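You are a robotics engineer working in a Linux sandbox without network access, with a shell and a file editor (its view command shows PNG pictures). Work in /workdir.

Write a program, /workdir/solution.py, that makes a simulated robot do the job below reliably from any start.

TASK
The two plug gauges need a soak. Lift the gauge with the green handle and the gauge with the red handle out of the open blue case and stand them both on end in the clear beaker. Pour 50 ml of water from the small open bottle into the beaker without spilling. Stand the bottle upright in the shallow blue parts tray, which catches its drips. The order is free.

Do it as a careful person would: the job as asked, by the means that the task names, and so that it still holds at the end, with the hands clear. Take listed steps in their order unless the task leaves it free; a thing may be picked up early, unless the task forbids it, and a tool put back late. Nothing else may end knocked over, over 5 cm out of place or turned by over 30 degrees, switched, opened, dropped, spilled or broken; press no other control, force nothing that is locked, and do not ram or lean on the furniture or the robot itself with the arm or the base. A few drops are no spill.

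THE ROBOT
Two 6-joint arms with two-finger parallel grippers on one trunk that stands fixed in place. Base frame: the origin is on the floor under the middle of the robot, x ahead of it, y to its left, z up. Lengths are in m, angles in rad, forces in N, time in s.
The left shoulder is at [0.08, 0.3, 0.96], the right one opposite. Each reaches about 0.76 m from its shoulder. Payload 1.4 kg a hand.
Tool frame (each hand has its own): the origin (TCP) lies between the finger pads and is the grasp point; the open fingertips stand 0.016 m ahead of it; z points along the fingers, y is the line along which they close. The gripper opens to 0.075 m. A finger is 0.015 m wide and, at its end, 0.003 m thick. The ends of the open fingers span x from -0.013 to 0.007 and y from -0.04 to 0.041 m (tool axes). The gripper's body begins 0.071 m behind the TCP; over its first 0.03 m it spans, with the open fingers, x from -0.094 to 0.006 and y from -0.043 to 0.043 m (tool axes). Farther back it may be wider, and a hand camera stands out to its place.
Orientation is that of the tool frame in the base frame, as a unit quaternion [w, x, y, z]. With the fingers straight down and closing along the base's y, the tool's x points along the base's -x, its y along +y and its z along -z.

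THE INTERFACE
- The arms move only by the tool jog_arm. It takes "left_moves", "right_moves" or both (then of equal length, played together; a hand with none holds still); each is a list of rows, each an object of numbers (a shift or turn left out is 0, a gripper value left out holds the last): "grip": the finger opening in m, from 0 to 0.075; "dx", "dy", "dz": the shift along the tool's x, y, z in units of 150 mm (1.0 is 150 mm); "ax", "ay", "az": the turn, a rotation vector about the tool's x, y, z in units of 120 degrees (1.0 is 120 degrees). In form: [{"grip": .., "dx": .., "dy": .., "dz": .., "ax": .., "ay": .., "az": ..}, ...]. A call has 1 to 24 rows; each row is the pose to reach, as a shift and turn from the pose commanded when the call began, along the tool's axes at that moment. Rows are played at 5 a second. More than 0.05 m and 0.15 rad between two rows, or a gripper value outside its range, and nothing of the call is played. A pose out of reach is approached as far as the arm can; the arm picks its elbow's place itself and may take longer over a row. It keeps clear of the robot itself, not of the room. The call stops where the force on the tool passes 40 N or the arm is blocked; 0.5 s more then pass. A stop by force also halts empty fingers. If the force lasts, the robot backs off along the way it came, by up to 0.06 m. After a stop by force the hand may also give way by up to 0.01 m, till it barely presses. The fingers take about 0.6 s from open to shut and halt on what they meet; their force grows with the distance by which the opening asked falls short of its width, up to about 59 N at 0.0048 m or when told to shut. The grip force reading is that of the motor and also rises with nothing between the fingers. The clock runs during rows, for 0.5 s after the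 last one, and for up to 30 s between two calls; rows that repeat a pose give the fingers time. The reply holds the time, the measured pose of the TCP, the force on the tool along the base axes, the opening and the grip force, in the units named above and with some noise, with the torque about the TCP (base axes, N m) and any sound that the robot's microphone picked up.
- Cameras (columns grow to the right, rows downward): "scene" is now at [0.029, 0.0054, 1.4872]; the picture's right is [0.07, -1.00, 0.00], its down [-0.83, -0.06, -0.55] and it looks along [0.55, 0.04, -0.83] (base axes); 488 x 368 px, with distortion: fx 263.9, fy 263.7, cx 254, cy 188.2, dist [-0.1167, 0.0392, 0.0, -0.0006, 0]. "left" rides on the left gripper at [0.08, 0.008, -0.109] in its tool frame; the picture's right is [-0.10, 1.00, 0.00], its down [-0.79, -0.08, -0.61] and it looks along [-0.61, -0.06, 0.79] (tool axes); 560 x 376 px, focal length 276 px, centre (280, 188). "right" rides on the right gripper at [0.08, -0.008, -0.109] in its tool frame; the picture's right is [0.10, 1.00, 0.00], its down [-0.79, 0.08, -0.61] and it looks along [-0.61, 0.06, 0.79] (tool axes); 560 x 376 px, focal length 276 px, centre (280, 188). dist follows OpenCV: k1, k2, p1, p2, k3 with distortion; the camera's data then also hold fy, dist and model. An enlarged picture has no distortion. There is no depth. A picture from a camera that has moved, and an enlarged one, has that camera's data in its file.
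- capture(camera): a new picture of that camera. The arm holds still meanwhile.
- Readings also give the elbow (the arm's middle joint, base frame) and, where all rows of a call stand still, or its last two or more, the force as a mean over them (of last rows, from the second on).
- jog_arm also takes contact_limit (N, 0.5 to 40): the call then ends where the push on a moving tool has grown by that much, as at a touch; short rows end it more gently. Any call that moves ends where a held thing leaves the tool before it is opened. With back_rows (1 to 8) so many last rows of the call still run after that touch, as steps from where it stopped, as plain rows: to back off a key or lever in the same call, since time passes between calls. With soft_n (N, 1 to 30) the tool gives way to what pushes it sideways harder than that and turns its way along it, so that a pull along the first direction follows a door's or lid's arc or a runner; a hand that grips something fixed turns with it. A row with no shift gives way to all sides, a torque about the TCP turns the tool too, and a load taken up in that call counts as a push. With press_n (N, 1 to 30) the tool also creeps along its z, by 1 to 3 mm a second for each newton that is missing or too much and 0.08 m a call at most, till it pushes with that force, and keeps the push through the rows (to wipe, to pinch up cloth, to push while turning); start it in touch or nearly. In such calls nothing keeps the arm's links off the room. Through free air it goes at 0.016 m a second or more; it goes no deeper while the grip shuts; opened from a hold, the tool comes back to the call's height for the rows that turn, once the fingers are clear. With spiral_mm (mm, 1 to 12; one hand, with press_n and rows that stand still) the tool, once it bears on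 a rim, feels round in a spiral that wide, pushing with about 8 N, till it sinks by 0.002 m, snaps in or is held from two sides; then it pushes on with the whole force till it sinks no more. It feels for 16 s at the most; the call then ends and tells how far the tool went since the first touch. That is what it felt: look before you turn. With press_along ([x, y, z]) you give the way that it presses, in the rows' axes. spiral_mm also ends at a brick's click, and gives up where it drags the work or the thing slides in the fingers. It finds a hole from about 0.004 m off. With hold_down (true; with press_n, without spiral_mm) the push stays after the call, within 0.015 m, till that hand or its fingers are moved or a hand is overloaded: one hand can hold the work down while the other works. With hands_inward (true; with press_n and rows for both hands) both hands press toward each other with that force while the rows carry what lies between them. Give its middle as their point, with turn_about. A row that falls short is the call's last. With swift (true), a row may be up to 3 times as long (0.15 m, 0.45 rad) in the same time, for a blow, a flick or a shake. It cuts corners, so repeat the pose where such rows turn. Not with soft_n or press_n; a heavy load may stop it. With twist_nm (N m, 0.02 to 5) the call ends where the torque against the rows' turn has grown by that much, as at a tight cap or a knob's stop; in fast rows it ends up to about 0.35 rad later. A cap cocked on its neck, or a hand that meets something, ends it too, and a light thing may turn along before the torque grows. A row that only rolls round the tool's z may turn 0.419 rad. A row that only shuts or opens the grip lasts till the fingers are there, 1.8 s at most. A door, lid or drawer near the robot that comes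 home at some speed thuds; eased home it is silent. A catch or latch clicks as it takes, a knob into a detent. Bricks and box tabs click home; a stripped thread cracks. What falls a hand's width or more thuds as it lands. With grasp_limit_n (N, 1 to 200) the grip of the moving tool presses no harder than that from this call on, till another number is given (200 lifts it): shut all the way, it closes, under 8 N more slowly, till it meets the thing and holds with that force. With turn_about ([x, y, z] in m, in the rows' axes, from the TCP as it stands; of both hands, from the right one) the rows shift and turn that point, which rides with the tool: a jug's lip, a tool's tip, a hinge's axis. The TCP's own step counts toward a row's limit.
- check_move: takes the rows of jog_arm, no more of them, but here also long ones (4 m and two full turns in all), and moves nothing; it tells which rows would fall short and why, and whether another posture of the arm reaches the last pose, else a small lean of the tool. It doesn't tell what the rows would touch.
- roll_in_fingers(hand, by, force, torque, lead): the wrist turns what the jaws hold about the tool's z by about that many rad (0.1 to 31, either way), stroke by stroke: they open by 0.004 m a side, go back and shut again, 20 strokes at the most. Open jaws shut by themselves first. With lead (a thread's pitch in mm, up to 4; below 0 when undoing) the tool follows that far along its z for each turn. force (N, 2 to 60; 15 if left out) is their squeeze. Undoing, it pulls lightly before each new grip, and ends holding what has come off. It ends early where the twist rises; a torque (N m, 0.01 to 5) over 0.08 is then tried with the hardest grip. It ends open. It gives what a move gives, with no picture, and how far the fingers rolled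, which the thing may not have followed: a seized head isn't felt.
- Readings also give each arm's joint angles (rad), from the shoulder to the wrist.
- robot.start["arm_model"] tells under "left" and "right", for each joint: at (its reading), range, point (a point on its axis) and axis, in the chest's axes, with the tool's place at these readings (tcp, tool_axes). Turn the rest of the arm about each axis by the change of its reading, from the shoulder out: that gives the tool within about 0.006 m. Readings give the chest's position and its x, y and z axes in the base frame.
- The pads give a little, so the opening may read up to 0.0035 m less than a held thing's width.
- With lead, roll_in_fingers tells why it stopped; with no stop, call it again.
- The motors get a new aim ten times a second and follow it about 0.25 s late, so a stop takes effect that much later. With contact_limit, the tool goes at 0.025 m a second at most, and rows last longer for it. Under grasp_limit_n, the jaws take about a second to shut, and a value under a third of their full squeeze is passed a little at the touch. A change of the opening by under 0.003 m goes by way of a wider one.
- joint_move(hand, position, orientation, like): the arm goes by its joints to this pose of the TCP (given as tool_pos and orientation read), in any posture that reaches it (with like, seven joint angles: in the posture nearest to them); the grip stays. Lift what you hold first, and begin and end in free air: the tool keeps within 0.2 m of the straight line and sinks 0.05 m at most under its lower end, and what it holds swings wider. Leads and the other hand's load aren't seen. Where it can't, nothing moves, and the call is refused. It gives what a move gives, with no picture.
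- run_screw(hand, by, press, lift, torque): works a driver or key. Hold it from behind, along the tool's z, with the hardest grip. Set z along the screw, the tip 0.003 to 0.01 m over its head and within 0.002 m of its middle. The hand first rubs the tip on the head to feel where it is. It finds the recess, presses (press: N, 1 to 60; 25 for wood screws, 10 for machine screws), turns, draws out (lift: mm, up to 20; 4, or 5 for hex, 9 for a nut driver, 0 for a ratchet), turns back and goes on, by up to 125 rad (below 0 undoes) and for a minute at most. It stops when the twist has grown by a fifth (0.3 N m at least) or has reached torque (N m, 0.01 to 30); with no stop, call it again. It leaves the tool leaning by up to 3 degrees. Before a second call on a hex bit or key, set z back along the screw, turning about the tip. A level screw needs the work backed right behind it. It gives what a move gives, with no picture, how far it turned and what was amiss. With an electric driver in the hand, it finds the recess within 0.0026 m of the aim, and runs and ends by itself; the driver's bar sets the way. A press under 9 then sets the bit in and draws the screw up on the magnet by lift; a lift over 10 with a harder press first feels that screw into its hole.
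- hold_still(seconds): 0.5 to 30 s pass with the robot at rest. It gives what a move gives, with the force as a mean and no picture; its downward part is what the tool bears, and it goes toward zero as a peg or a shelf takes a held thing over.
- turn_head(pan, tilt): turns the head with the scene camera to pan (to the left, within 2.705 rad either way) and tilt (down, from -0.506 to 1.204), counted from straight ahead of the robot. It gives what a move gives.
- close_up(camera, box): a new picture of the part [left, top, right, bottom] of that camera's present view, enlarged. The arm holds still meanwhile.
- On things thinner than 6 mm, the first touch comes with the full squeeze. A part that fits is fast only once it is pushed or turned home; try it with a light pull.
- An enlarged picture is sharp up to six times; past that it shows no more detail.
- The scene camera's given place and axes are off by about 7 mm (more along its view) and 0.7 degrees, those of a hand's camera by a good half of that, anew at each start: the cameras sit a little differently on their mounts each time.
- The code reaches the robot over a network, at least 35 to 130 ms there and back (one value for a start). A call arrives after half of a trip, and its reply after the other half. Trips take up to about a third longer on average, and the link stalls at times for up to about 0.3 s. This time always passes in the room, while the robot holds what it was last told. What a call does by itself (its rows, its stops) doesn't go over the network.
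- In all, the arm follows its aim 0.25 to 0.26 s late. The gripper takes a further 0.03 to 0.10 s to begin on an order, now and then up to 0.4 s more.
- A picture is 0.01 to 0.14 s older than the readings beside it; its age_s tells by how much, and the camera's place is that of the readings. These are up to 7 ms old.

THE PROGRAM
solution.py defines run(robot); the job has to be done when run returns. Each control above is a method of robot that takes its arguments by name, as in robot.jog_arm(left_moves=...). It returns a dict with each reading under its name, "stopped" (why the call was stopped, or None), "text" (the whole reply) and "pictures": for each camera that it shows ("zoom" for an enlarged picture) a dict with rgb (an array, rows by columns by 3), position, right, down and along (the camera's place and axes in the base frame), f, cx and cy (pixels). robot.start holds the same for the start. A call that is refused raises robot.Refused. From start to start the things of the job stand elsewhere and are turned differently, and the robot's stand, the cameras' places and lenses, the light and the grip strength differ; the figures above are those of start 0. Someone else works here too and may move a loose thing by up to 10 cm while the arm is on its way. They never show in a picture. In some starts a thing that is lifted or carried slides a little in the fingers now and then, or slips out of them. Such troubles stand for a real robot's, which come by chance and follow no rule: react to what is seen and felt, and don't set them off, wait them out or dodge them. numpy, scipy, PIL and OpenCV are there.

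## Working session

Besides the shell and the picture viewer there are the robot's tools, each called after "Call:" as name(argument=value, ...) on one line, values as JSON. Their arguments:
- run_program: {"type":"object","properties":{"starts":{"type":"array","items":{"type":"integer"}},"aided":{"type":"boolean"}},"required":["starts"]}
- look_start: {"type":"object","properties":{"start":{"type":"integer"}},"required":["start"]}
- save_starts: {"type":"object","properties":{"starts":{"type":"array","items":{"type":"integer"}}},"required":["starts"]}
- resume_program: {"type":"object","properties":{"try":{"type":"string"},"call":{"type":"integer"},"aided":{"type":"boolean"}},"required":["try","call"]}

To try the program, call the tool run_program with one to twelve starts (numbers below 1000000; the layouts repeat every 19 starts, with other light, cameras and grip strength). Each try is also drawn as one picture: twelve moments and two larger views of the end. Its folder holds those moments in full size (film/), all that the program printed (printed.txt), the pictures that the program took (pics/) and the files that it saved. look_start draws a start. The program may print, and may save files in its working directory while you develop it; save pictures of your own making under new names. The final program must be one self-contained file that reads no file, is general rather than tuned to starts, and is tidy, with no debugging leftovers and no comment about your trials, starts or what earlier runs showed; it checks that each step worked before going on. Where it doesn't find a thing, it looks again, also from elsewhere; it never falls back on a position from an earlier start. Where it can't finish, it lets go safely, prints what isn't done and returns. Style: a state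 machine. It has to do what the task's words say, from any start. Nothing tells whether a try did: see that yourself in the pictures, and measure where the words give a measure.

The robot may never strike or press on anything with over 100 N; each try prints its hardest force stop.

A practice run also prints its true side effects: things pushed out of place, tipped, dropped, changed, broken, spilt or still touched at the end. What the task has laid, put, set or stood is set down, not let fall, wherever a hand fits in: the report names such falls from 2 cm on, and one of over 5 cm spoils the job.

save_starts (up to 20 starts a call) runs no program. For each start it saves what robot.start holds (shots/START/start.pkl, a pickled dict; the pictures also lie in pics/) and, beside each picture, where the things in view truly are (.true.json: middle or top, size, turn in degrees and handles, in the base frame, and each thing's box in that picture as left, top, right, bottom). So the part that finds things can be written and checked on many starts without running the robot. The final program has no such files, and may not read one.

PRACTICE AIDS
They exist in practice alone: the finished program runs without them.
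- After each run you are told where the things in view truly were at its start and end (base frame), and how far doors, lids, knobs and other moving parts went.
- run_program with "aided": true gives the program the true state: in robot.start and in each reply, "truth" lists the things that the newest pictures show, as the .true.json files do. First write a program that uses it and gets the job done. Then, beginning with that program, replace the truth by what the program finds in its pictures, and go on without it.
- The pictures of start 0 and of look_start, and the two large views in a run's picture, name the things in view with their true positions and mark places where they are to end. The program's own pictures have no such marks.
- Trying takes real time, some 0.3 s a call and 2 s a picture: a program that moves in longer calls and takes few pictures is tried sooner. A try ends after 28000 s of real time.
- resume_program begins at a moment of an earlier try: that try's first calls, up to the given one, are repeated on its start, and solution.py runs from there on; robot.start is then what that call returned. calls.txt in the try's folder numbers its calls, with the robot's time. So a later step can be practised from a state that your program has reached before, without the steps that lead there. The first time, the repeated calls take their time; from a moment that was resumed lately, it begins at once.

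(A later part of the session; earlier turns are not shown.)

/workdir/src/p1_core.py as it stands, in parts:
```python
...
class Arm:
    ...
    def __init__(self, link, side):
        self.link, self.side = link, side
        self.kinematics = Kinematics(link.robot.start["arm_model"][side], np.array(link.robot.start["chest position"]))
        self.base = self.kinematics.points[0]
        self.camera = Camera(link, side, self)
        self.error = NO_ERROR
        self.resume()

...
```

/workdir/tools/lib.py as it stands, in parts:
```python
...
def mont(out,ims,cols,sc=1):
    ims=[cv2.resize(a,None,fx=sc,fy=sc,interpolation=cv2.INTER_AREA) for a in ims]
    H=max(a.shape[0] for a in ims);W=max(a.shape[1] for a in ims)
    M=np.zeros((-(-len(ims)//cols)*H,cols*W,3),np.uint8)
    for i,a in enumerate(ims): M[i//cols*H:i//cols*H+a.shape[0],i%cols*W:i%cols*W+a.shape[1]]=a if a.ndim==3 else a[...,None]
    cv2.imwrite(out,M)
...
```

View /workdir/view/a.png

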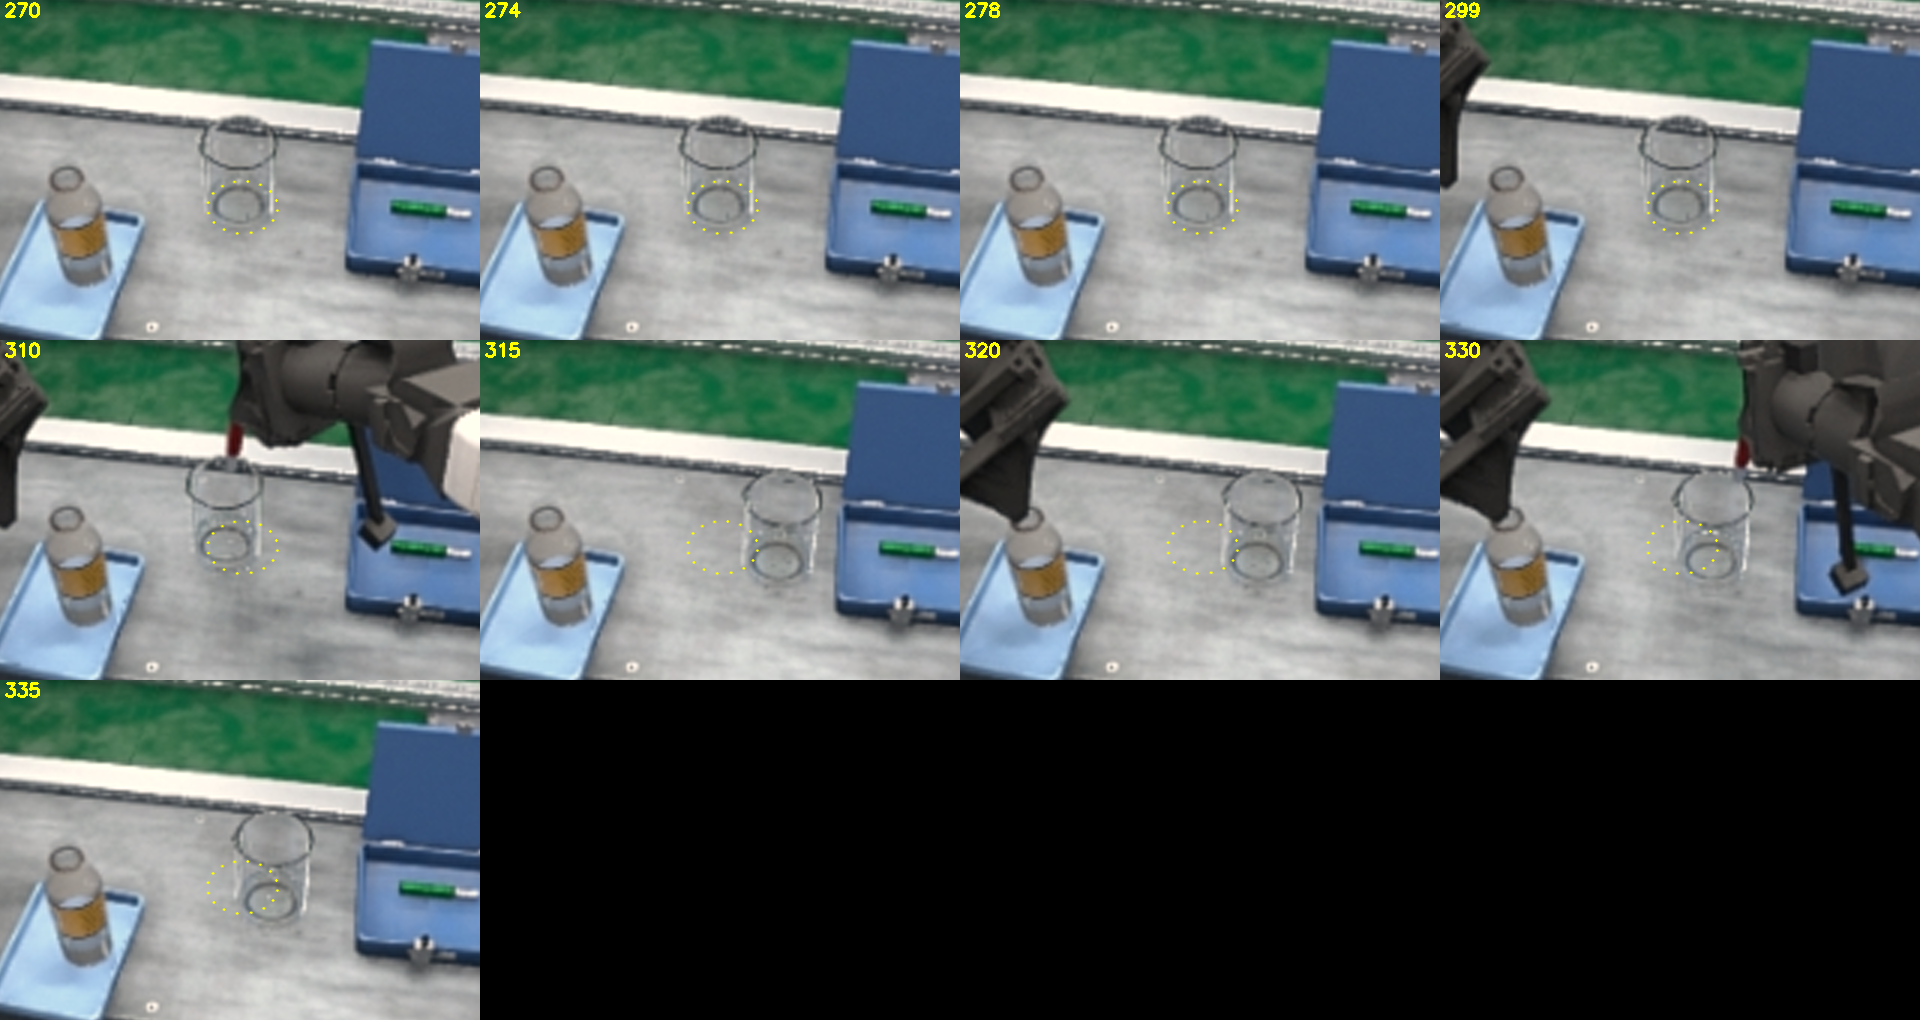

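```bash
cd /workdir; ls runs/049_start143/pics | grep png | awk -F_ '$1>=335 && $1<=375' | tr '\n' ' '; python - <<'E'
import sys; sys.path.insert(0,'/workdir/tools')
from lib import *
ims=[]
for n in (309,329,349,351,352,350):
    f=glob.glob(f'/workdir/runs/049_start143/pics/{n}_*.png')
    if not f: continue
    a=cv2.imread(f[0]); j=json.load(open(f[0][:-4]+'.json')); print(n,j['position'],j['along'])
    if j['position'][2]<1.4: a=a[::-1,::-1].copy()
    cv2.putText(a,str(n),(4,16),0,.6,(0,255,255),2); ims.append(a)
mont('/workdir/view/a.png',ims,3,1.15)
import re
Z=[]
for lg in sorted(glob.glob('/workdir/runs/04*/log.txt')):
    t=open(lg).read()
    for seg in t.split('== aim_gauge')[1:2]:
        m=re.search(r'sight_gauge (.*?) est-true',seg)
        if m: print(lg.split('/')[-2],m[1])
E
grep -n "def route" -A42 src/p1_core.py; grep -n "def rise" -A14 src/p1_core.py;  grep -n "def creep" -A22 src/p1_core.py; grep -n "def ease" -A16 src/p1_core.py
```

```text
335_scene.png 336_zoom.png 337_zoom.png 338_zoom.png 340_scene.png 341_left.png 342_zoom.png 343_zoom.png 344_left.png 345_zoom.png 346_zoom.png 349_right.png 350_scene.png 351_zoom.png 352_zoom.png 355_scene.png 356_zoom.png 357_zoom.png 369_scene.png 370_zoom.png 371_zoom.png 372_zoom.png 373_scene.png 374_zoom.png 309 [0.4884, -0.0151, 1.0338] [0.5538, 0.7654, 0.328]
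329 [0.448, -0.0434, 1.0332] [0.7674, 0.546, 0.3362]
349 [0.4681, -0.0434, 1.034] [0.5886, 0.7363, 0.3337]
351 [0.0338, 0.0122, 1.4937] [0.6149, 0.0939, -0.783]
352 [0.384, 0.3558, 1.1263] [0.4679, -0.8827, -0.0448]
350 [0.0338, 0.0122, 1.4937] [0.6149, 0.0939, -0.783]
040_start100 70/35 by 17.4 error [  7.   -1.3 -16.5] [-0.8  2.7 -0. ]
040_start102 74/22 by 14.8 error [ -4.6  -4.2 -12. ] [-0.5  1.9  0.4]
040_start107 72/31 by 19.4 error [-13.5   7.1   7.2] [3.2 1.2 0. ]
040_start30 68/22 by 12.3 error [ 7.1  3.1 -9.6] [-0.4  0.2  0. ]
042_start100 70/36 by 17.2 error [  6.7  -1.8 -16.2] [-1.   2.6  0. ]
042_start30 41/34 by 13.2 error [  5.5  -2.5 -12.4] [ 1.3  1.  -0. ]
043_start100 71/36 by 16.4 error [  8.1  -1.6 -15.3] [-1.2  3.6 -0. ]
043_start30 68/22 by 11.7 error [ 6.2  3.8 -9.6] [-0.4  1.1  0.2]
043_start33 72/21 by 12.2 error [10.5  5.9 -3.5] [1.5 1.1 0.3]
043_start47 50/34 by 16.8 error [  4.5  -6.  -14.2] [-0.4 -2.1  0. ]
045_start15 72/18 by 14.3 error [-11.3  -2.2   4.6] [0.7 2.1 0.5]
045_start7 56/31 by 22.8 error [ 20.6   3.3 -11.1] [-0.4  1.  -0. ]
386:    def route(self, goal, obstacles, gap, load=(), turn_first=False):
387-        """Postures that lead to a pose, as high as the obstacles call for. A load goes slowly, low and straight if it can."""
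388-        kin = self.kinematics
389-        end = kin.solve(self.as_read(goal))
390-        if end is None:
391-            raise Setback(f"a pose is out of the {self.side} arm's reach")
392-        body, tried = np.array([*gripper_points(gap), *load]), []
393-        ways, step, leeway = self.arcs(end), 0.03, 0
394-        if len(load):
395-            ways, step, leeway = itertools.chain(self.low_ways(end, turn_first), ways), 0.02, 0.012
396-        for way in ways:
397-            poses = [kin.pose(q) for q in (*way[::4], end)]
398-            room = np.array([obstacles.clearance(placed(body, pose) + leeway * UP) for pose in poses])
399-            wanted = [room[k] + 0.15 * np.linalg.norm([pose.p - poses[k].p for pose in poses], axis=1) for k in (0, -1)]
400-            tried.append(((room - np.min(wanted, axis=0).clip(max=0.035)).min(), way))
401-            if tried[-1][0] > -0.004:
402-                break
403-        way = max(tried, key=lambda option: option[0])[1]
404-        poses = [kin.pose(q) for q in way]
405-        rows = np.cumsum([0] + [max(np.linalg.norm(b.p - a.p) / step, np.linalg.norm(turn_vector(a.R.T @ b.R)) / 0.1)
406-                                for a, b in zip(poses, poses[1:])])
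407-        return [way[min(np.searchsorted(rows, row), len(way) - 1)]
408-                for row in np.linspace(0, rows[-1], math.ceil(rows[-1]) + 2)[1:]]
409-
410-    def travel(self, goal, obstacles, grip=None):
411-        self.play(self.route(goal, obstacles, max(self.gap, grip or 0)), grip)
412-
413-    def rise(self, z):
414-        """Go straight up to a height, or as far as the arm reaches."""
415-        start = self.goal
416-        for lift in np.arange(z - start.p[2], 0.005, -0.02):
417-            if self.kinematics.solve(self.as_read(shifted(start, lift * UP)), self.goal_q) is not None:
418-                return self.move(shifted(start, lift * UP))
419-
420-    def settle(self, within=0.002):
421-        """Trim the joints till the tool stands at its goal. Only for use in free air."""
422-        for _ in range(3):
423-            goal, pose = self.goal, self.pose
424-            if np.linalg.norm(goal.p - pose.p) < within and np.linalg.norm(turn_vector(goal.R.T @ pose.R)) < 8 * within:
425-                return
426-            short = self.goal_q - self.q
427-            short[np.abs(short) < 0.002] = 0
428-            self.trim = np.clip(self.trim + short, -self.MOST_TRIM, self.MOST_TRIM)
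413:    def rise(self, z):
414-        """Go straight up to a height, or as far as the arm reaches."""
415-        start = self.goal
416-        for lift in np.arange(z - start.p[2], 0.005, -0.02):
417-            if self.kinematics.solve(self.as_read(shifted(start, lift * UP)), self.goal_q) is not None:
418-                return self.move(shifted(start, lift * UP))
419-
420-    def settle(self, within=0.002):
421-        """Trim the joints till the tool stands at its goal. Only for use in free air."""
422-        for _ in range(3):
423-            goal, pose = self.goal, self.pose
424-            if np.linalg.norm(goal.p - pose.p) < within and np.linalg.norm(turn_vector(goal.R.T @ pose.R)) < 8 * within:
425-                return
426-            short = self.goal_q - self.q
427-            short[np.abs(short) < 0.002] = 0
432:    def creep(self, *poses):
433-        """Go slowly through the poses; each leg makes up for the lag that the leg before it ended with."""
434-        for pose in poses:
435-            self.move(shifted(pose, np.clip(self.goal.p - self.pose.p, -0.015, 0.015)), step=0.005)
436-
437-    def sink_to(self, z, step=0.002):
438-        """Go straight down to a height in steps so small that the tool hardly passes it."""
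439-        for _ in range(math.ceil((self.pose.p[2] - z) / step) + 1):
440-            if self.pose.p[2] > z + step / 2:
441-                self.move(shifted(self.goal, -step * UP))
442-
443-    def lower_till_touch(self, depth, step=0.003):
444-        """Feel down by at most `depth`; the tool has touched where it stops following. Returns whether it has."""
445-        heights, lag = [self.pose.p[2]] * 2, self.pose.p[2] - self.goal.p[2]
446-        for _ in range(math.ceil(depth / step)):
447-            self.move(shifted(self.goal, -step * UP), step=step)
448-            heights.append(self.pose.p[2])
449-            behind = heights[-1] - self.goal.p[2] - lag
450-            if behind > 0.014 or behind > 0.0065 and heights[-3] - heights[-1] < 0.7 * step:
451-                return True
452-        return False
453-
454-    def set_gap(self, gap):
232:    def ease(self, *poses):
233-        """How far the joints stay from their ends over some neighbouring poses: 1 is ample, below 0 is out of reach."""
234-        q, least = None, 1.0
235-        for pose in poses:
236-            q = self.solve(pose, q)
237-            if q is None:
238-                return -1.0
239-            least = min(least, *(np.minimum(q - self.low, self.high - q) - self.MARGIN) / (self.AMPLE - self.MARGIN))
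240-        return least
241-
242-
243-class Link:
244-    """The robot, with its newest readings."""
245-
246-    def __init__(self, robot):
247-        self.robot, self.readings = robot, robot.start
248-
--
316:    def ease(self, *poses):
317-        return self.kinematics.ease(*map(self.as_read, poses))
318-
319-    def limbs(self, q):
320-        """Points round the upper arm and round the forearm in a posture."""
321-        shoulder, elbow, wrist = self.kinematics.chain(q)[2][1:4]
322-        return [np.concatenate([end + circle(radius, 0, 12) @ turn_between(UP, b - a).T for end in (a, b)])
323-                for a, b, radius in ((shoulder, elbow, 0.05), (elbow, wrist, 0.04))]
324-
325-    def learn_error(self, point, way, true_point, true_way):
326-        """Correct the readings, by which a point and a direction that are tied to the tool seem to be elsewhere."""
327-        swing, tool = turn_between(way, true_way), self.pose.p
328-        self.error = Pose(self.error.p + true_point + swing @ (tool - point) - tool, swing @ self.error.R)
329-
330-    def play(self, postures, grip=None):
331-        """Send joint postures as rows, one row each."""
332-        kin = self.kinematics
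```

View /workdir/view/a.png

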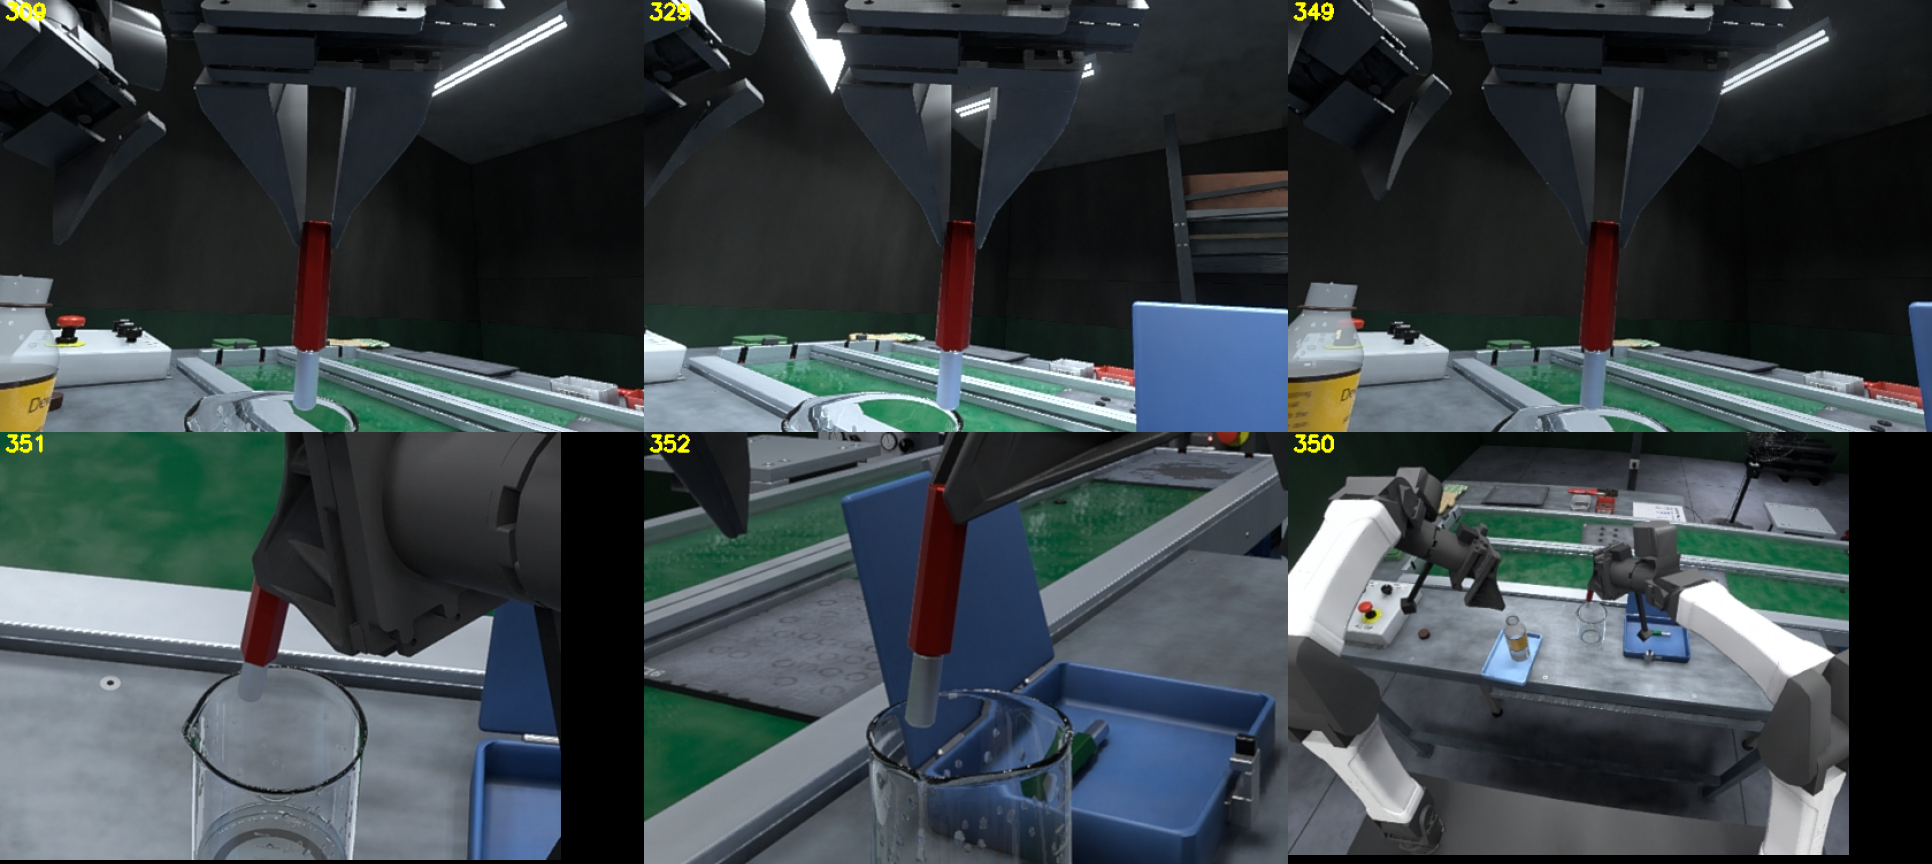

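```bash
cd /workdir; cmp solution.py /tmp/solution_049.py && echo same; wc -l solution.py src/*.py; ls runs | tail -15
```

```text
same
  2088 solution.py
   165 src/base0.py
   100 src/dev.py
   458 src/p1_core.py
   197 src/p2_view.py
   409 src/p3_find.py
   390 src/p4_plan.py
   634 src/p5_job.py
    12 src/x_aim.py
    72 src/x_bench.py
    36 src/x_drop.py
    27 src/x_fric.py
     2 src/x_gauges.py
    18 src/x_level.py
    16 src/x_look.py
    22 src/x_probe.py
    51 src/x_rel.py
    11 src/x_rim.py
    15 src/x_side.py
    13 src/x_steel.py
    26 src/x_stream.py
    12 src/x_survey.py
    15 src/x_watch.py
  4789 total
046_start134
047_start132
048_start122
049_start135
049_start136
049_start137
049_start138
049_start139
049_start140
049_start141
049_start142
049_start143
049_start144
049_start145
049_start146
```

```bash
cd /workdir; cat src/p5_job.py | head -520
```

```text
# ----------------------------------------------------------------------------------------------------------- the job

WANTED_ML, ML_TOLERANCE, ML_PER_DEGREE = 50, 4, 7
AIM_ML = WANTED_ML - 1  # a little water runs after the last reading
GAUGE_COLOURS = ("red", "green")
HEAD_POSES = [(0.15, 0.9), (-0.2, 0.8), (0.45, 1.0)]
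BEAKER_HULL = np.r_[circle(0.05, -0.015), circle(0.05, 0.11)]
BOTTLE_HULL = corners((0.11, 0.11, 0.14)) + 0.07 * UP
OVER_BEAKER = np.r_[circle(0.04, 0.07), circle(0.04, 0.19)]
ROUND_MOUTH = np.r_[circle(0.06, 0.05), circle(0.06, 0.14)]
GAUGE_HULL = corners((0.16, 0.12, 0.02))
BENCH_PARTS = [corners((0.36, 0.4, 0.1), standing((0.5, y))) for y in (0.3, 0.0, -0.28)]
MOST_SETBACKS = 12

# A first look at the beaker in one place, against which later water levels are read.
Reference = namedtuple("Reference", "rim ring ml")


class Job:
    """The state machine. Each state is a method that returns the next state; a Setback leads to `recover`."""

    def __init__(self, robot):
        self.link = Link(robot)
        self.left, self.right = Arm(self.link, "left"), Arm(self.link, "right")
        self.head, self.head_pose = Camera(self.link, "scene"), None
        self.layout, self.bare_view, self.bench_view, self.alarms = Layout(), None, None, {}
        self.task, self.setbacks = "look round", Counter()
        self.ml, self.reference, self.dry_tilt, self.path = 0.0, None, 73, None
        self.held_bottle = self.bottle_home = None
        self.held_gauge = self.colour = self.gauge = self.neighbour = self.slant = None
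        self.missed_poses, self.missed_styles = [], []
        self.standing, self.feet, self.not_on_bench, self.bare_close_ups = {}, {}, set(), []
        self.error_at_beaker, self.stand, self.way_out, self.watch_places = NO_ERROR, None, [], []

    @property
    def eye(self):
        return self.head.wide.pose.p

    @property
    def droop(self):
        """How much lower than reckoned the held gauge may hang: it dangles if the fingers have slid onto its steel."""
        return 0.06 if self.right.gap < LEAST_HANDLE_GAP else 0

    def run(self):
        state = self.get_ready
        while state is not None:
            try:
                state = state()
            except MISHAPS as setback:
                print(f"Setback in '{self.task}': {setback}")
                self.setbacks[self.task] += 1
                state = self.recover if self.setbacks["look round"] < MOST_SETBACKS else self.finish

    # States that look round and choose.

    def get_ready(self):
        """Lift the hands, and learn from the fingertips how each hand's camera sits."""
        for arm, y in ((self.left, 0.3), (self.right, -0.3)):
            way = [Pose(np.array([x, y, z]), pointing(0, 75)) for x, z in ((0.27, 1.0), (0.33, 1.06))]
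            arm.move(*way[int(arm.pose.p[2] > 1):], grip=0.06)
            for _ in range(2):
                gaps, views = [], []
                for gap in (0.06, 0.02):
                    arm.set_gap(gap)
                    gaps.append(arm.gap)
                    views.append(arm.camera.look())
                seen = fit_fingertips(views, gaps, arm.pose)
                if seen is not None and np.linalg.norm(seen.p - arm.pose.p) < 0.015:
                    arm.camera.misfit -= relative(seen.p, arm.pose)
                    break
                arm.move(shifted(arm.goal, [0.04, -0.2 * y, 0.01]))
        return self.survey

    def survey(self):
        """With the hands out of the way, find the things and look into the beaker."""
        self.task, found = "look round", Layout()
        self.park(self.left, self.right)
        for camera, view in self.views():
            lacking = self.find_things(camera, view, found)
            if not lacking:
                break
        if lacking:
            raise Setback("not found: " + ", ".join(lacking))
        self.layout = found
        self.park(self.left, self.right)
        self.inspect_beaker()
        self.setbacks["look round"] = 0
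        return self.choose

    def choose(self):
        """Take up the first part of the job that is still to do."""
        todo = [task for task in self.unfinished() if self.setbacks[task] < MOST_SETBACKS]
        if not todo:
            return self.finish
        self.task = todo[0]
        if "gauge" not in self.task:
            if self.held_bottle is None:
                return self.grip_bottle
            return self.tip_bottle if self.task == "pour" else self.stand_bottle
        if self.held_bottle is not None:
            return self.put_bottle_back
        if self.held_gauge is not None:
            by_end = abs(placed([-HANDLE_LENGTH / 2, 0, 0], self.held_gauge)[0]) < 0.014
            grip_in_doubt = len(self.watch_places) % 4 == 3  # several attempts with this grip have failed
            return self.post_watch if by_end and not grip_in_doubt and self.colour in self.task else self.lay_gauge
        self.colour = next(colour for colour in GAUGE_COLOURS if colour in self.task)
        return self.seek_gauge

    def recover(self):
        """After a setback, stop any pouring, see what the hands still hold and look round afresh."""
        self.task = "look round"
        if self.path is not None:
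            self.right_bottle()
        self.leave_beaker()
        self.link.wait(0.5)
        if self.left.gap < LEAST_GAP:
            self.held_bottle = None
        if self.right.gap < LEAST_GAP:
            self.held_gauge = None
        if self.held_bottle is not None and self.left.gap < LEAST_BOTTLE_GAP:
            return self.put_bottle_back
        return self.survey

    def finish(self):
        """Set down what is still held, clear the hands and tell how things stand."""
        self.task = "let go"
        steps = [(self.held_bottle is not None, self.put_bottle_back), (self.held_gauge is not None, self.lay_gauge),
                 (True, lambda: self.let_go(self.left)), (True, lambda: self.let_go(self.right))]
        for needed, step in steps:
            try:
                if needed:
                    step()
            except MISHAPS as setback:
                print(f"Setback in '{self.task}': {setback}")
        undone = self.unfinished()
        print(f"{self.ml:.0f} ml are in the beaker.", f"Not done: {', '.join(undone)}." if undone else "The job is done.")

    # States of the bottle.

    def grip_bottle(self):
        arm = self.left
        arm.error = NO_ERROR
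        plan = plan_bottle_grip(arm, self.layout)
        if plan is None:
            raise Setback("no way to the bottle is clear")
        high, near, grip = plan
        arm.travel(high, self.layout.obstacles(), grip=WIDE_OPEN)
        self.glance()
        if fit_near_bottle(arm.camera.look(), self.layout.bottle, 0.05) is None:
            raise Setback("the bottle is not where it was")
        bottle, way = self.layout.bottle, np.zeros(3)
        for _ in range(3):
            arm.move(shifted(near, way))
            arm.settle()
            bottle = fit_near_bottle(arm.camera.look(), bottle, 0.04)
            if bottle is None:
                raise Setback("the bottle is not where it was")
            last, way = way, placed(GRIP_HEIGHT * UP, bottle) - placed(GRIP_HEIGHT * UP, self.layout.bottle)
            if np.linalg.norm(way - last) < 0.008:
                break
        arm.move(shifted(grip, way), step=0.012)
        arm.squeeze(35)
        if not LEAST_BOTTLE_GAP < arm.gap < 0.052:
            arm.set_gap(WIDE_OPEN)
            raise Setback("the fingers missed the bottle")
        self.held_bottle, self.bottle_home = seen_from(grip, self.layout.bottle), standing(self.layout.bottle.p + way).p
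        self.layout.bottle = None
        arm.move(shifted(arm.goal, 0.04 * UP), step=0.012)
        self.check_bottle()
        self.lift_bottle()
        return self.choose

    def tip_bottle(self):
        """Bring the bottle's lip over the beaker, tipped nearly as far as where water comes."""
        arm = self.left
        path = plan_pour(arm, self.layout, self.held_bottle, self.eye)
        if path is None:
            raise Setback("no way to pour is clear")
        arm.move(path.at(0))
        self.glance()
        self.check_bottle()
        self.path = path.holding(self.held_bottle)
        arm.move(*self.path.between(0, 55), swing=0.07)
        if self.ml < 5:
            arm.move(plan_foot_look(arm, self.layout, self.path, 55), step=0.015)
            arm.settle()
            guess = spot_near_beaker(arm.camera.look(), self.layout.beaker, FOOT_RING, 0.008, 11)
            fit = fit_near_foot(arm.camera.close_up(placed(circle(0.045), guess)), guess)
            self.correct_left(fit)
        self.check_bottle()
        self.path = path.holding(self.held_bottle)
        arm.move(self.path.at(55), *self.path.between(55, self.dry_tilt), step=0.015, swing=0.04)
        arm.settle()
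        self.glance()
        return self.pour

    def pour(self):
        """Tip the bottle farther little by little, and read the level each time the water has come to rest."""
        hull, tilt = placed(BEAKER_HULL, self.layout.beaker), self.dry_tilt
        start_ml, start_ring = self.ml, self.ring_place(self.head.close_up(hull))
        while self.ml < AIM_ML - 2:
            if tilt > 103:
                raise Setback("no more water comes")
            if self.check_bottle():
                self.path = self.path.holding(self.held_bottle)
            tilt += float(np.clip(0.65 * (AIM_ML - self.ml) / ML_PER_DEGREE, 0.3, 2))
            self.dry_tilt = max(tilt - 6, self.dry_tilt)
            self.left.move(self.path.at(tilt))
            readings = []
            for pause in (2.5, 1.5, 0.5, 0.5, 0.5, 0.5):
                self.link.wait(pause)
                view = self.head.close_up(hull)
                readings.append(start_ml + self.ml_between(view, start_ring, self.ring_place(view)))
                self.ml = float(np.median(readings[-4:]))
                if self.ml < 2 or len(readings) > 2 and (max(readings) < 28 or min(readings) > WANTED_ML):
                    break
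        return self.right_bottle

    def right_bottle(self):
        """Tip the bottle back the way it came."""
        path, self.path = self.path, None
        tilt = angle_between(self.left.goal.R @ path.held.R[:, 2], UP)
        self.left.move(*path.between(tilt, 0), swing=0.07)
        return self.survey

    def stand_bottle(self):
        self.carry_bottle(self.layout.tray.p + TRAY_FLOOR * UP)
        self.release_bottle(0.05)
        return self.survey

    def put_bottle_back(self):
        """Set the bottle down where it was taken from, for instance because it has slid to its neck."""
        arm = self.left
        self.sight_bottle(np.arange(0, 0.061, 0.012))
        if flat_distance(composed(arm.pose, self.held_bottle).p, self.bottle_home) > 0.02:
            self.carry_bottle(self.bottle_home)
        self.release_bottle(CARRY_Z - BENCH_Z + 0.04)
        return self.survey

    # States of the gauges.

    def seek_gauge(self):
        for camera, view in self.views(placed(corners(CASE_SIZE, CASE_BOX), self.layout.case)):
            self.gauge = self.find_lying_gauge(camera, view, self.colour)
            if self.gauge is not None:
                others = [colour for colour in GAUGE_COLOURS if colour != self.colour and colour not in self.standing]
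                self.neighbour = self.find_lying_gauge(camera, view, others[0]) if others else None
                self.slant = plan_slant(self.right, self.layout, self.standing.values(), self.eye)
                self.not_on_bench.discard(self.colour)
                return self.grip_gauge
        self.not_on_bench.add(self.colour)
        raise Setback(f"the {self.colour} gauge is not to be seen")

    def grip_gauge(self):
        """Grip the lying gauge by the end of its handle, or else by its middle to lay it down where that can be done."""
        arm, layout = self.right, self.layout
        arm.error = NO_ERROR
        lies_flat = abs(pitch_of(self.gauge)) < 5
        at_end = lies_flat and plan_pick(arm, layout, self.gauge, end_styles(self.slant), self.neighbour)
        pick = at_end or plan_pick(arm, layout, self.gauge, MIDDLE_STYLES, self.neighbour, -0.005, self.missed_styles)
        self.missed_poses.append(self.gauge)  # it counts as missed till it is in the fingers
        if pick is None:
            raise Setback("no way to the gauge is clear")
        self.missed_styles.append(pick.style)
        gauge = self.hover_over_gauge(pick)
        grip, hover = gauge_grip(gauge, pick.style), arm.goal
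        arm.set_gap(pick.gap)
        arm.move(shifted(grip, 0.012 * UP), step=0.012)
        if not arm.lower_till_touch(0.045):
            raise Setback("the fingertips met nothing")
        arm.squeeze(45)
        if not LEAST_HANDLE_GAP < arm.gap < 0.0165:
            if arm.gap > 0.002:
                arm.set_gap(pick.gap)
            raise Setback("the fingers missed the gauge's handle")
        if not lies_flat:
            grip = shifted(grip, min(arm.pose.p[2] + TIP_ROUNDING - grip.p[2], 0) * UP)
        self.held_gauge = seen_from(grip, Pose(gauge.p, gauge.R @ turn_about([1, 0, 0], 90 + pick.style.lean)))
        self.held_gauge.p[1] = 0
        self.feet[self.colour], self.missed_poses, self.missed_styles = np.zeros(3), [], []
        arm.move(hover, step=0.012)
        self.check_gauge()
        return self.post_watch if at_end else self.lay_gauge

    def lay_gauge(self):
        """Lay the held gauge on free bench, turned so that the end of its handle can be gripped."""
        arm, carry_z = self.right, GAUGE_CARRY_Z + self.droop
        arm.error = NO_ERROR
        down = plan_gauge_lay(arm, self.layout, self.bench_view, self.held_gauge, self.slant, carry_z)
        if down is None:
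            raise Setback("no free place to lay the gauge down")
        self.take_gauge_to(Pose(standing(down.p, z=carry_z).p, down.R))
        self.check_gauge()
        self.glance()
        arm.move(shifted(down, (0.015 + self.droop) * UP))
        if not arm.lower_till_touch(0.04 + self.droop):
            raise Setback("the gauge met nothing")
        arm.move(shifted(arm.goal, 0.003 * UP))
        lying = composed(arm.pose, self.held_gauge)
        arm.set_gap(PICK_GAP)
        self.held_gauge, self.gauge = None, standing(lying.p, heading_of(lying.R[:, 0]), LYING_Z)
        arm.move(shifted(down, HOVER * UP), step=0.012)
        return self.grip_gauge if self.colour in self.task and not self.setbacks[self.task] else self.survey

    def post_watch(self):
        """Set the left hand's camera to watch the beaker's mouth: with the head, it will see the gauge in depth."""
        arm, beaker = self.left, self.layout.beaker
        arm.error = NO_ERROR
        pose = plan_watch(arm, self.layout, self.eye, self.watch_places)
        if pose is None:
            raise Setback("no place to watch the beaker from")
        self.watch_places.append(pose.p)
        arm.travel(pose, self.layout.obstacles(), grip=WIDE_OPEN)
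        arm.settle(0.005)
        self.glance()
        arm.camera.look()
        guess = spot_near_beaker(arm.camera.close_up(placed(ROUND_MOUTH, beaker)), beaker, RIM, 0.001, 8)
        self.correct_left(fit_near_rim(arm.camera.close_up(placed(circle(0.05, RIM[2]), guess)), guess))
        arm.camera.look()
        self.bare_close_ups = self.views_over_beaker()
        return self.carry_gauge

    def carry_gauge(self):
        arm = self.right
        arm.error, self.error_at_beaker = self.error_at_beaker, NO_ERROR
        plan = self.plan_stand(0.004)
        if plan is None:
            return self.grip_anew
        self.take_gauge_to(plan.high, turn_first=True)
        return self.aim_gauge

    def aim_gauge(self):
        """Bring the gauge exactly over its spot in the beaker."""
        arm = self.right
        for attempt in range(5):
            self.check_gauge()
            self.sight_gauge(0.015 if attempt else 0.04)
            self.stand = self.plan_stand(0.002)
            if self.stand is None:
                return self.grip_anew
            high, pose = self.stand.high, arm.pose
            if flat_distance(high.p, pose.p) < 0.005 and angle_between(high.R[:, 2], pose.R[:, 2]) < 4:
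                self.error_at_beaker = arm.error
                return self.stand_gauge
            arm.creep(shifted(high, 0.005 * UP), high)
        raise Setback("the gauge does not come to rest over its spot")

    def stand_gauge(self):
        """Lower the gauge to the beaker's floor, with another look on the way, and let it go."""
        arm, (_, high, middle, (*above, down)) = self.right, self.stand
        self.way_out = [above[0], middle, high]
        arm.creep(Pose((high.p + middle.p) / 2, middle.R), middle)
        if self.sight_gauge(0.012) > 0.007:
            raise Setback("the gauge is not where it should be")
        arm.creep(*above)
        if arm.pose.p[2] - above[-1].p[2] > 0.007:
            raise Setback("the gauge did not go down into the beaker")
        arm.sink_to(down.p[2])
        self.feel_gauge()
        self.feet[self.colour] = placed(GAUGE_FOOT, composed(arm.pose, self.held_gauge)) - self.layout.beaker.p
        arm.set_gap(RELEASE_GAP)
        self.held_gauge, self.watch_places = None, []
        self.link.wait(0.5)
        self.leave_beaker()
        return self.survey

    def grip_anew(self):
        print("The gauge sits badly in the fingers; it is laid down to be gripped anew.")
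        self.setbacks[self.task] += 1
        return self.lay_gauge if self.setbacks[self.task] < MOST_SETBACKS else self.survey

    def plan_stand(self, reserve):
        return plan_gauge_stand(self.right, self.layout, self.held_gauge, self.standing.values(), self.eye, reserve)

    # Looking.

    def unfinished(self):
        tasks = ["pour"] if self.ml < WANTED_ML - ML_TOLERANCE else []
        if not self.layout.bottle_in_tray():
            tasks.append("stand the bottle")
        return tasks + [f"stand the {colour} gauge" for colour in GAUGE_COLOURS if colour not in self.standing]

    def views(self, *parts):
        """Ever more pictures of the bench: from the head, its parts enlarged, with the head turned, from free hands."""
        for pan, tilt in HEAD_POSES:
            if self.head_pose != (pan, tilt):
                self.link.call("turn_head", pan=pan, tilt=tilt)
                self.head_pose, self.reference = (pan, tilt), None
            self.bare_view = self.head.look()
            if self.held_gauge is None:  # a hand that holds a gauge waits over the bench and hides it
                self.bench_view = self.bare_view
            yield self.head, self.head.wide
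            for points in (*parts, *BENCH_PARTS) if (pan, tilt) == HEAD_POSES[0] else ():
                yield self.head, self.head.close_up(points)
        for arm, held, y in ((self.left, self.held_bottle, 0.2), (self.right, self.held_gauge, -0.2)):
            if held is None:
                place = np.array([0.28, y, 1.03])
                arm.travel(Pose(place, pointing(arm.bearing(place), 85)), self.layout.obstacles())
                yield arm.camera, arm.camera.look()
                self.park(arm)

    def find_things(self, camera, view, found):
        """Add what a view shows to a layout. Returns the names of the things that it still lacks."""
        def closer(guesses, hull, fit, least):
            fits = []
            for guess in guesses[:4]:
                fits.append(fit(camera.close_up(placed(hull, guess)), guess))
                if fits[-1].share > least + 0.2:
                    break
            return best_of(fits, least)

        found.case = found.case or find_case(view)
        found.tray = found.tray or found.case and find_tray(view, found.case)
        found.beaker = found.beaker or closer(spot_beakers(view), BEAKER_HULL, fit_rim, 0.48)
        if self.held_bottle is None:
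            found.bottle = found.bottle or closer(spot_bottles(view), BOTTLE_HULL, fit_standing_bottle, 0.33)
        return [name for name, pose in vars(found).items() if pose is None and not (name == "bottle" and self.held_bottle)]

    def find_lying_gauge(self, camera, view, colour):
        guesses = [guess for guess in spot_gauges(view, colour) if flat_distance(guess.p, self.layout.beaker.p) > BEAKER_RADIUS]
        finds = (find_resting_gauge(camera.close_up(placed(GAUGE_HULL, guess)), colour, self.layout, self.missed_poses)
                 for guess in guesses)
        return next((gauge for gauge in finds if gauge is not None), None)

    def glance(self):
        """Make sure that none of the things in sight has been moved. An alarm that proved false is not raised again."""
        view, bodies = self.head.look(), []
        for arm in (self.left, self.right):
            bodies += [*arm.limbs(arm.q), placed(gripper_points(arm.gap), arm.pose)]
        if self.held_bottle is not None:
            bodies.append(placed(BOTTLE, composed(self.left.pose, self.held_bottle)))
        if self.held_gauge is not None:
            bodies.append(placed(GAUGE, composed(self.right.pose, self.held_gauge)))
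        hidden = ndimage.binary_dilation(view.mask(*bodies), iterations=4)
        for name, (points, play) in self.layout.marks().items():
            place = points.mean(axis=0)
            false_before = flat_distance(self.alarms.get((self.task, name), UP), place) < 0.003
            if not false_before and likeness(self.bare_view, view, view.mask(points), hidden, play) < 0.55:
                self.alarms[self.task, name] = place
                raise Setback(f"the {name} has been moved")

    def inspect_beaker(self):
        """See which gauges stand in the beaker, and read the water level as long as the pouring is not over."""
        beaker = self.layout.beaker
        view = self.head.close_up(placed(BEAKER_HULL, beaker))
        expected = {*self.standing, *self.not_on_bench}  # these count even if the other gauge hides most of them
        poses = {colour: find_standing_gauge(view, colour, beaker, foot, 0.1 if colour in expected else 0.45)
                 for colour, foot in self.feet.items()}
        self.standing = {colour: pose for colour, pose in poses.items() if pose is not None}
        if self.standing or self.held_bottle is None and "pour" not in self.unfinished():
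            return
        if self.reference is None or flat_distance(self.reference.rim.p, beaker.p) > 0.004:
            rim = refit_rim(view, beaker).pose
            self.reference = Reference(rim, self.ring_place(view) - rim.p, self.ml)
        else:
            ring = self.ring_place(view) - refit_rim(view, self.reference.rim).pose.p
            ml = self.reference.ml + self.ml_between(view, self.reference.ring, ring)
            ml = (ml + self.ml) / 2 if abs(ml - self.ml) < ML_TOLERANCE else ml
            self.ml = ml if ml > ML_TOLERANCE else 0.0

    def ring_place(self, view):
        """Where the beaker's foot ring seems to lie; water shifts it."""
        beaker = self.layout.beaker
        fit = fit_foot_ring(view, shifted(beaker, self.ml * refraction(view, beaker)))
        if fit.share < 0.2 or flat_distance(fit.pose.p, beaker.p) > 0.01:
            raise Setback("the beaker's foot does not show where it was")
        return fit.pose.p

    def ml_between(self, view, ring_before, ring):
        step = refraction(view, self.layout.beaker)
        return float((ring - ring_before) @ step / (step @ step))

    def correct_left(self, fit):
        """Correct the left arm's readings by where its camera sees the beaker."""
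        arm, before = self.left, self.left.error
        arm.learn_error(fit.pose.p, fit.pose.R[:, 2], self.layout.beaker.p, UP)
        if fit.share < 0.35 or np.linalg.norm(arm.error.p - before.p) > 0.045:
            arm.error = before
            raise Setback("the hand's camera does not see the beaker where it was")

    def views_over_beaker(self):
        return [camera.close_up(placed(OVER_BEAKER, self.layout.beaker)) for camera in (self.head, self.left.camera)]

    def sight_gauge(self, within):
        """Correct the right arm's readings by where the head and the left hand see its gauge. Returns by how far."""
        self.glance()
        views, gauge = self.views_over_beaker(), composed(self.right.pose, self.held_gauge)
        fits = [spot_held_gauge(bare, view, self.colour, gauge, within) for bare, view in zip(self.bare_close_ups, views)]
        joint, way, discord = cross_sights(views, [fit.pose for fit in fits])
        if min(fit.share for fit in fits) < 0.3 or discord > 0.006 or angle_between(way, gauge.R[:, 0]) > 15:
            raise Setback("the cameras do not both see the gauge over the beaker")
        self.right.learn_error(placed(GAUGE_JOINT, gauge), gauge.R[:, 0], joint, way)
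        return np.linalg.norm(joint - placed(GAUGE_JOINT, gauge))

    def sight_bottle(self, slides=(0, 0.012)):
        """See how the bottle sits in the fingers, given how far down it may have slid. Returns whether it has slid."""
        arm, before = self.left, self.held_bottle
        fit = fit_held_bottle(arm.camera.look(), composed(arm.pose, before), slides)
        seen = seen_from(arm.pose, fit.pose)
        if fit.share < 0.35 or np.linalg.norm(seen.p - before.p) < 0.0035:
            return False
        self.held_bottle = seen
        return True

    def check_bottle(self):
        """Make sure that the fingers still hold the bottle's body. Returns whether it has slid."""
        if self.left.gap < LEAST_BOTTLE_GAP:
            raise Setback("the bottle slipped in the fingers")
        return self.sight_bottle()

    def feel_gauge(self):
        if self.right.gap < LEAST_GAP:
            raise Setback("the gauge slipped out of the fingers")

    def check_gauge(self):
        """Make sure that the gauge is still held, and see how it sits in the fingers."""
        arm = self.right
        self.feel_gauge()
```

```bash
cd /workdir; sed -n 520,640p src/p5_job.py
```

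```text
        self.feel_gauge()
        fit = fit_held_gauge(arm.camera.look(), self.colour, composed(arm.pose, self.held_gauge))
        if fit.share > 0.35:
            self.held_gauge = seen_from(arm.pose, fit.pose)

    # Moves that several states share.

    def park(self, *arms):
        """Take hands out of the head camera's way, with what they hold."""
        for arm in arms:
            side = 1 if arm is self.left else -1
            goal = Pose(np.array([0.2, 0.48 * side, 1.03]), pointing(52 * side, 65))
            if arm is self.left and self.held_bottle is not None:
                self.lift_bottle()
                arm.move(bottle_at(self.held_bottle, np.array([0.44, 0.36, CARRY_Z]), 0))
            elif arm is self.right and self.held_gauge is not None:
                if arm.goal.p[1] > -0.37:
                    arm.error = NO_ERROR
                    self.take_gauge_to(Pose(np.array([0.5, -0.4, 1.0]), pointing(-12, 50)))
            elif np.linalg.norm(arm.goal.p - goal.p) > 0.03:
                arm.rise(BENCH_Z + (0.18 if arm is self.left else 0.13))
                arm.error = NO_ERROR
                arm.travel(goal, self.layout.obstacles())

    def hover_over_gauge(self, pick):
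        """Bring the right hand over the lying gauge, guided by its own camera. Returns the gauge as that sees it."""
        arm, gauge = self.right, self.gauge
        hover = shifted(gauge_grip(gauge, pick.style), pick.first * UP)
        if flat_distance(arm.pose.p, hover.p) > 0.1:
            arm.travel(plan_above(arm, self.layout, hover), self.layout.obstacles(), grip=SEARCH_GAP)
            self.glance()
            arm.move(hover)
        else:
            arm.travel(hover, self.layout.obstacles(), grip=SEARCH_GAP)
        for _ in range(4):
            arm.settle()
            seen = fit_near_gauge(arm.camera.look(), self.colour, gauge, 0.065)
            if seen is None or angle_between(seen.R[:, 0], self.gauge.R[:, 0]) > 25:
                raise Setback("the gauge is not where it was")
            gauge = Pose(np.r_[seen.p[:2], gauge.p[2]], pitched(heading_of(seen.R[:, 0]), pitch_of(gauge)))
            before, hover = hover, shifted(gauge_grip(gauge, pick.style), pick.last * UP)
            arm.move(shifted(hover, (before.p[2] - hover.p[2]) * UP), hover)
            if np.linalg.norm(hover.p - before.p) < 0.007:
                break
        return gauge

    def take_gauge_to(self, pose, turn_first=False):
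        """Carry the held gauge low over the middle of the bench, where it stays within reach if it slips.

        Over the case it goes in short legs, since a gauge that has come to dangle would catch on the wall.
        """
        arm, droop = self.right, self.droop
        arm.rise(GAUGE_CARRY_Z + droop)
        route = arm.route(pose, self.layout.obstacles(), arm.gap, placed(GAUGE, self.held_gauge), turn_first)
        while route:
            if self.droop > droop:
                raise Setback("the gauge's handle slipped out of the fingers")
            over_case = flat_distance(arm.goal.p, self.layout.case.p) < 0.14 and arm.goal.p[2] < BENCH_Z + 0.115
            leg = route[:2] if over_case else route
            arm.play(leg)
            route = route[len(leg):]

    def leave_beaker(self):
        """Take the right hand up out of the beaker, if it is in there."""
        way, self.way_out = [pose for pose in self.way_out if pose.p[2] > self.right.goal.p[2] + 0.004], []
        self.right.move(*way, step=0.008)

    def lift_bottle(self):
        """Bring the held bottle upright and up to where it clears everything."""
        arm = self.left
        bottle = composed(arm.goal, self.held_bottle)
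        if bottle.p[2] < CARRY_Z - 0.01 or angle_between(bottle.R[:, 2], UP) > 5:
            arm.move(bottle_at(self.held_bottle, standing(bottle.p, z=CARRY_Z).p, heading_of(arm.goal.R[:, 2])))
            arm.settle(0.005)

    def carry_bottle(self, place):
        """Bring the held bottle to just over a place."""
        arm = self.left
        heading = plan_bottle_stand(arm, self.layout, self.held_bottle, place, self.eye)
        if heading is None:
            raise Setback("no way to set the bottle down is clear")
        self.lift_bottle()
        for height in (CARRY_Z - place[2], 0.035):
            arm.move(bottle_at(self.held_bottle, place + height * UP, heading), step=0.02)
            arm.settle(0.004)
            self.sight_bottle(np.arange(0, 0.061, 0.012))
            self.glance()
        arm.move(bottle_at(self.held_bottle, place + 0.012 * UP, heading), step=0.01)

    def release_bottle(self, depth):
        """Feel down till the bottle stands, let it go and draw the hand back."""
        arm = self.left
        if not arm.lower_till_touch(depth):
            raise Setback("the bottle met nothing")
        self.glance()
        arm.set_gap(WIDE_OPEN)
        self.held_bottle, self.layout.bottle = None, standing(composed(arm.pose, self.held_bottle).p)
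        arm.move(shifted(arm.goal, 0.02 * UP - 0.055 * level(heading_of(arm.goal.R[:, 2]))), step=0.012)

    def let_go(self, arm):
        """Park a hand; a thing that it still holds is first lowered onto whatever is below."""
        if arm is self.left and self.held_bottle is not None or arm is self.right and self.held_gauge is not None:
            self.park(arm)
            arm.lower_till_touch(0.25, step=0.005)
            arm.set_gap(WIDE_OPEN)
            if arm is self.left:
                self.held_bottle = None
            else:
                self.held_gauge = None
            arm.move(shifted(arm.goal, 0.03 * UP - 0.06 * arm.goal.R[:, 2]), step=0.012)
        self.park(arm)


def run(robot):
    Job(robot).run()
```

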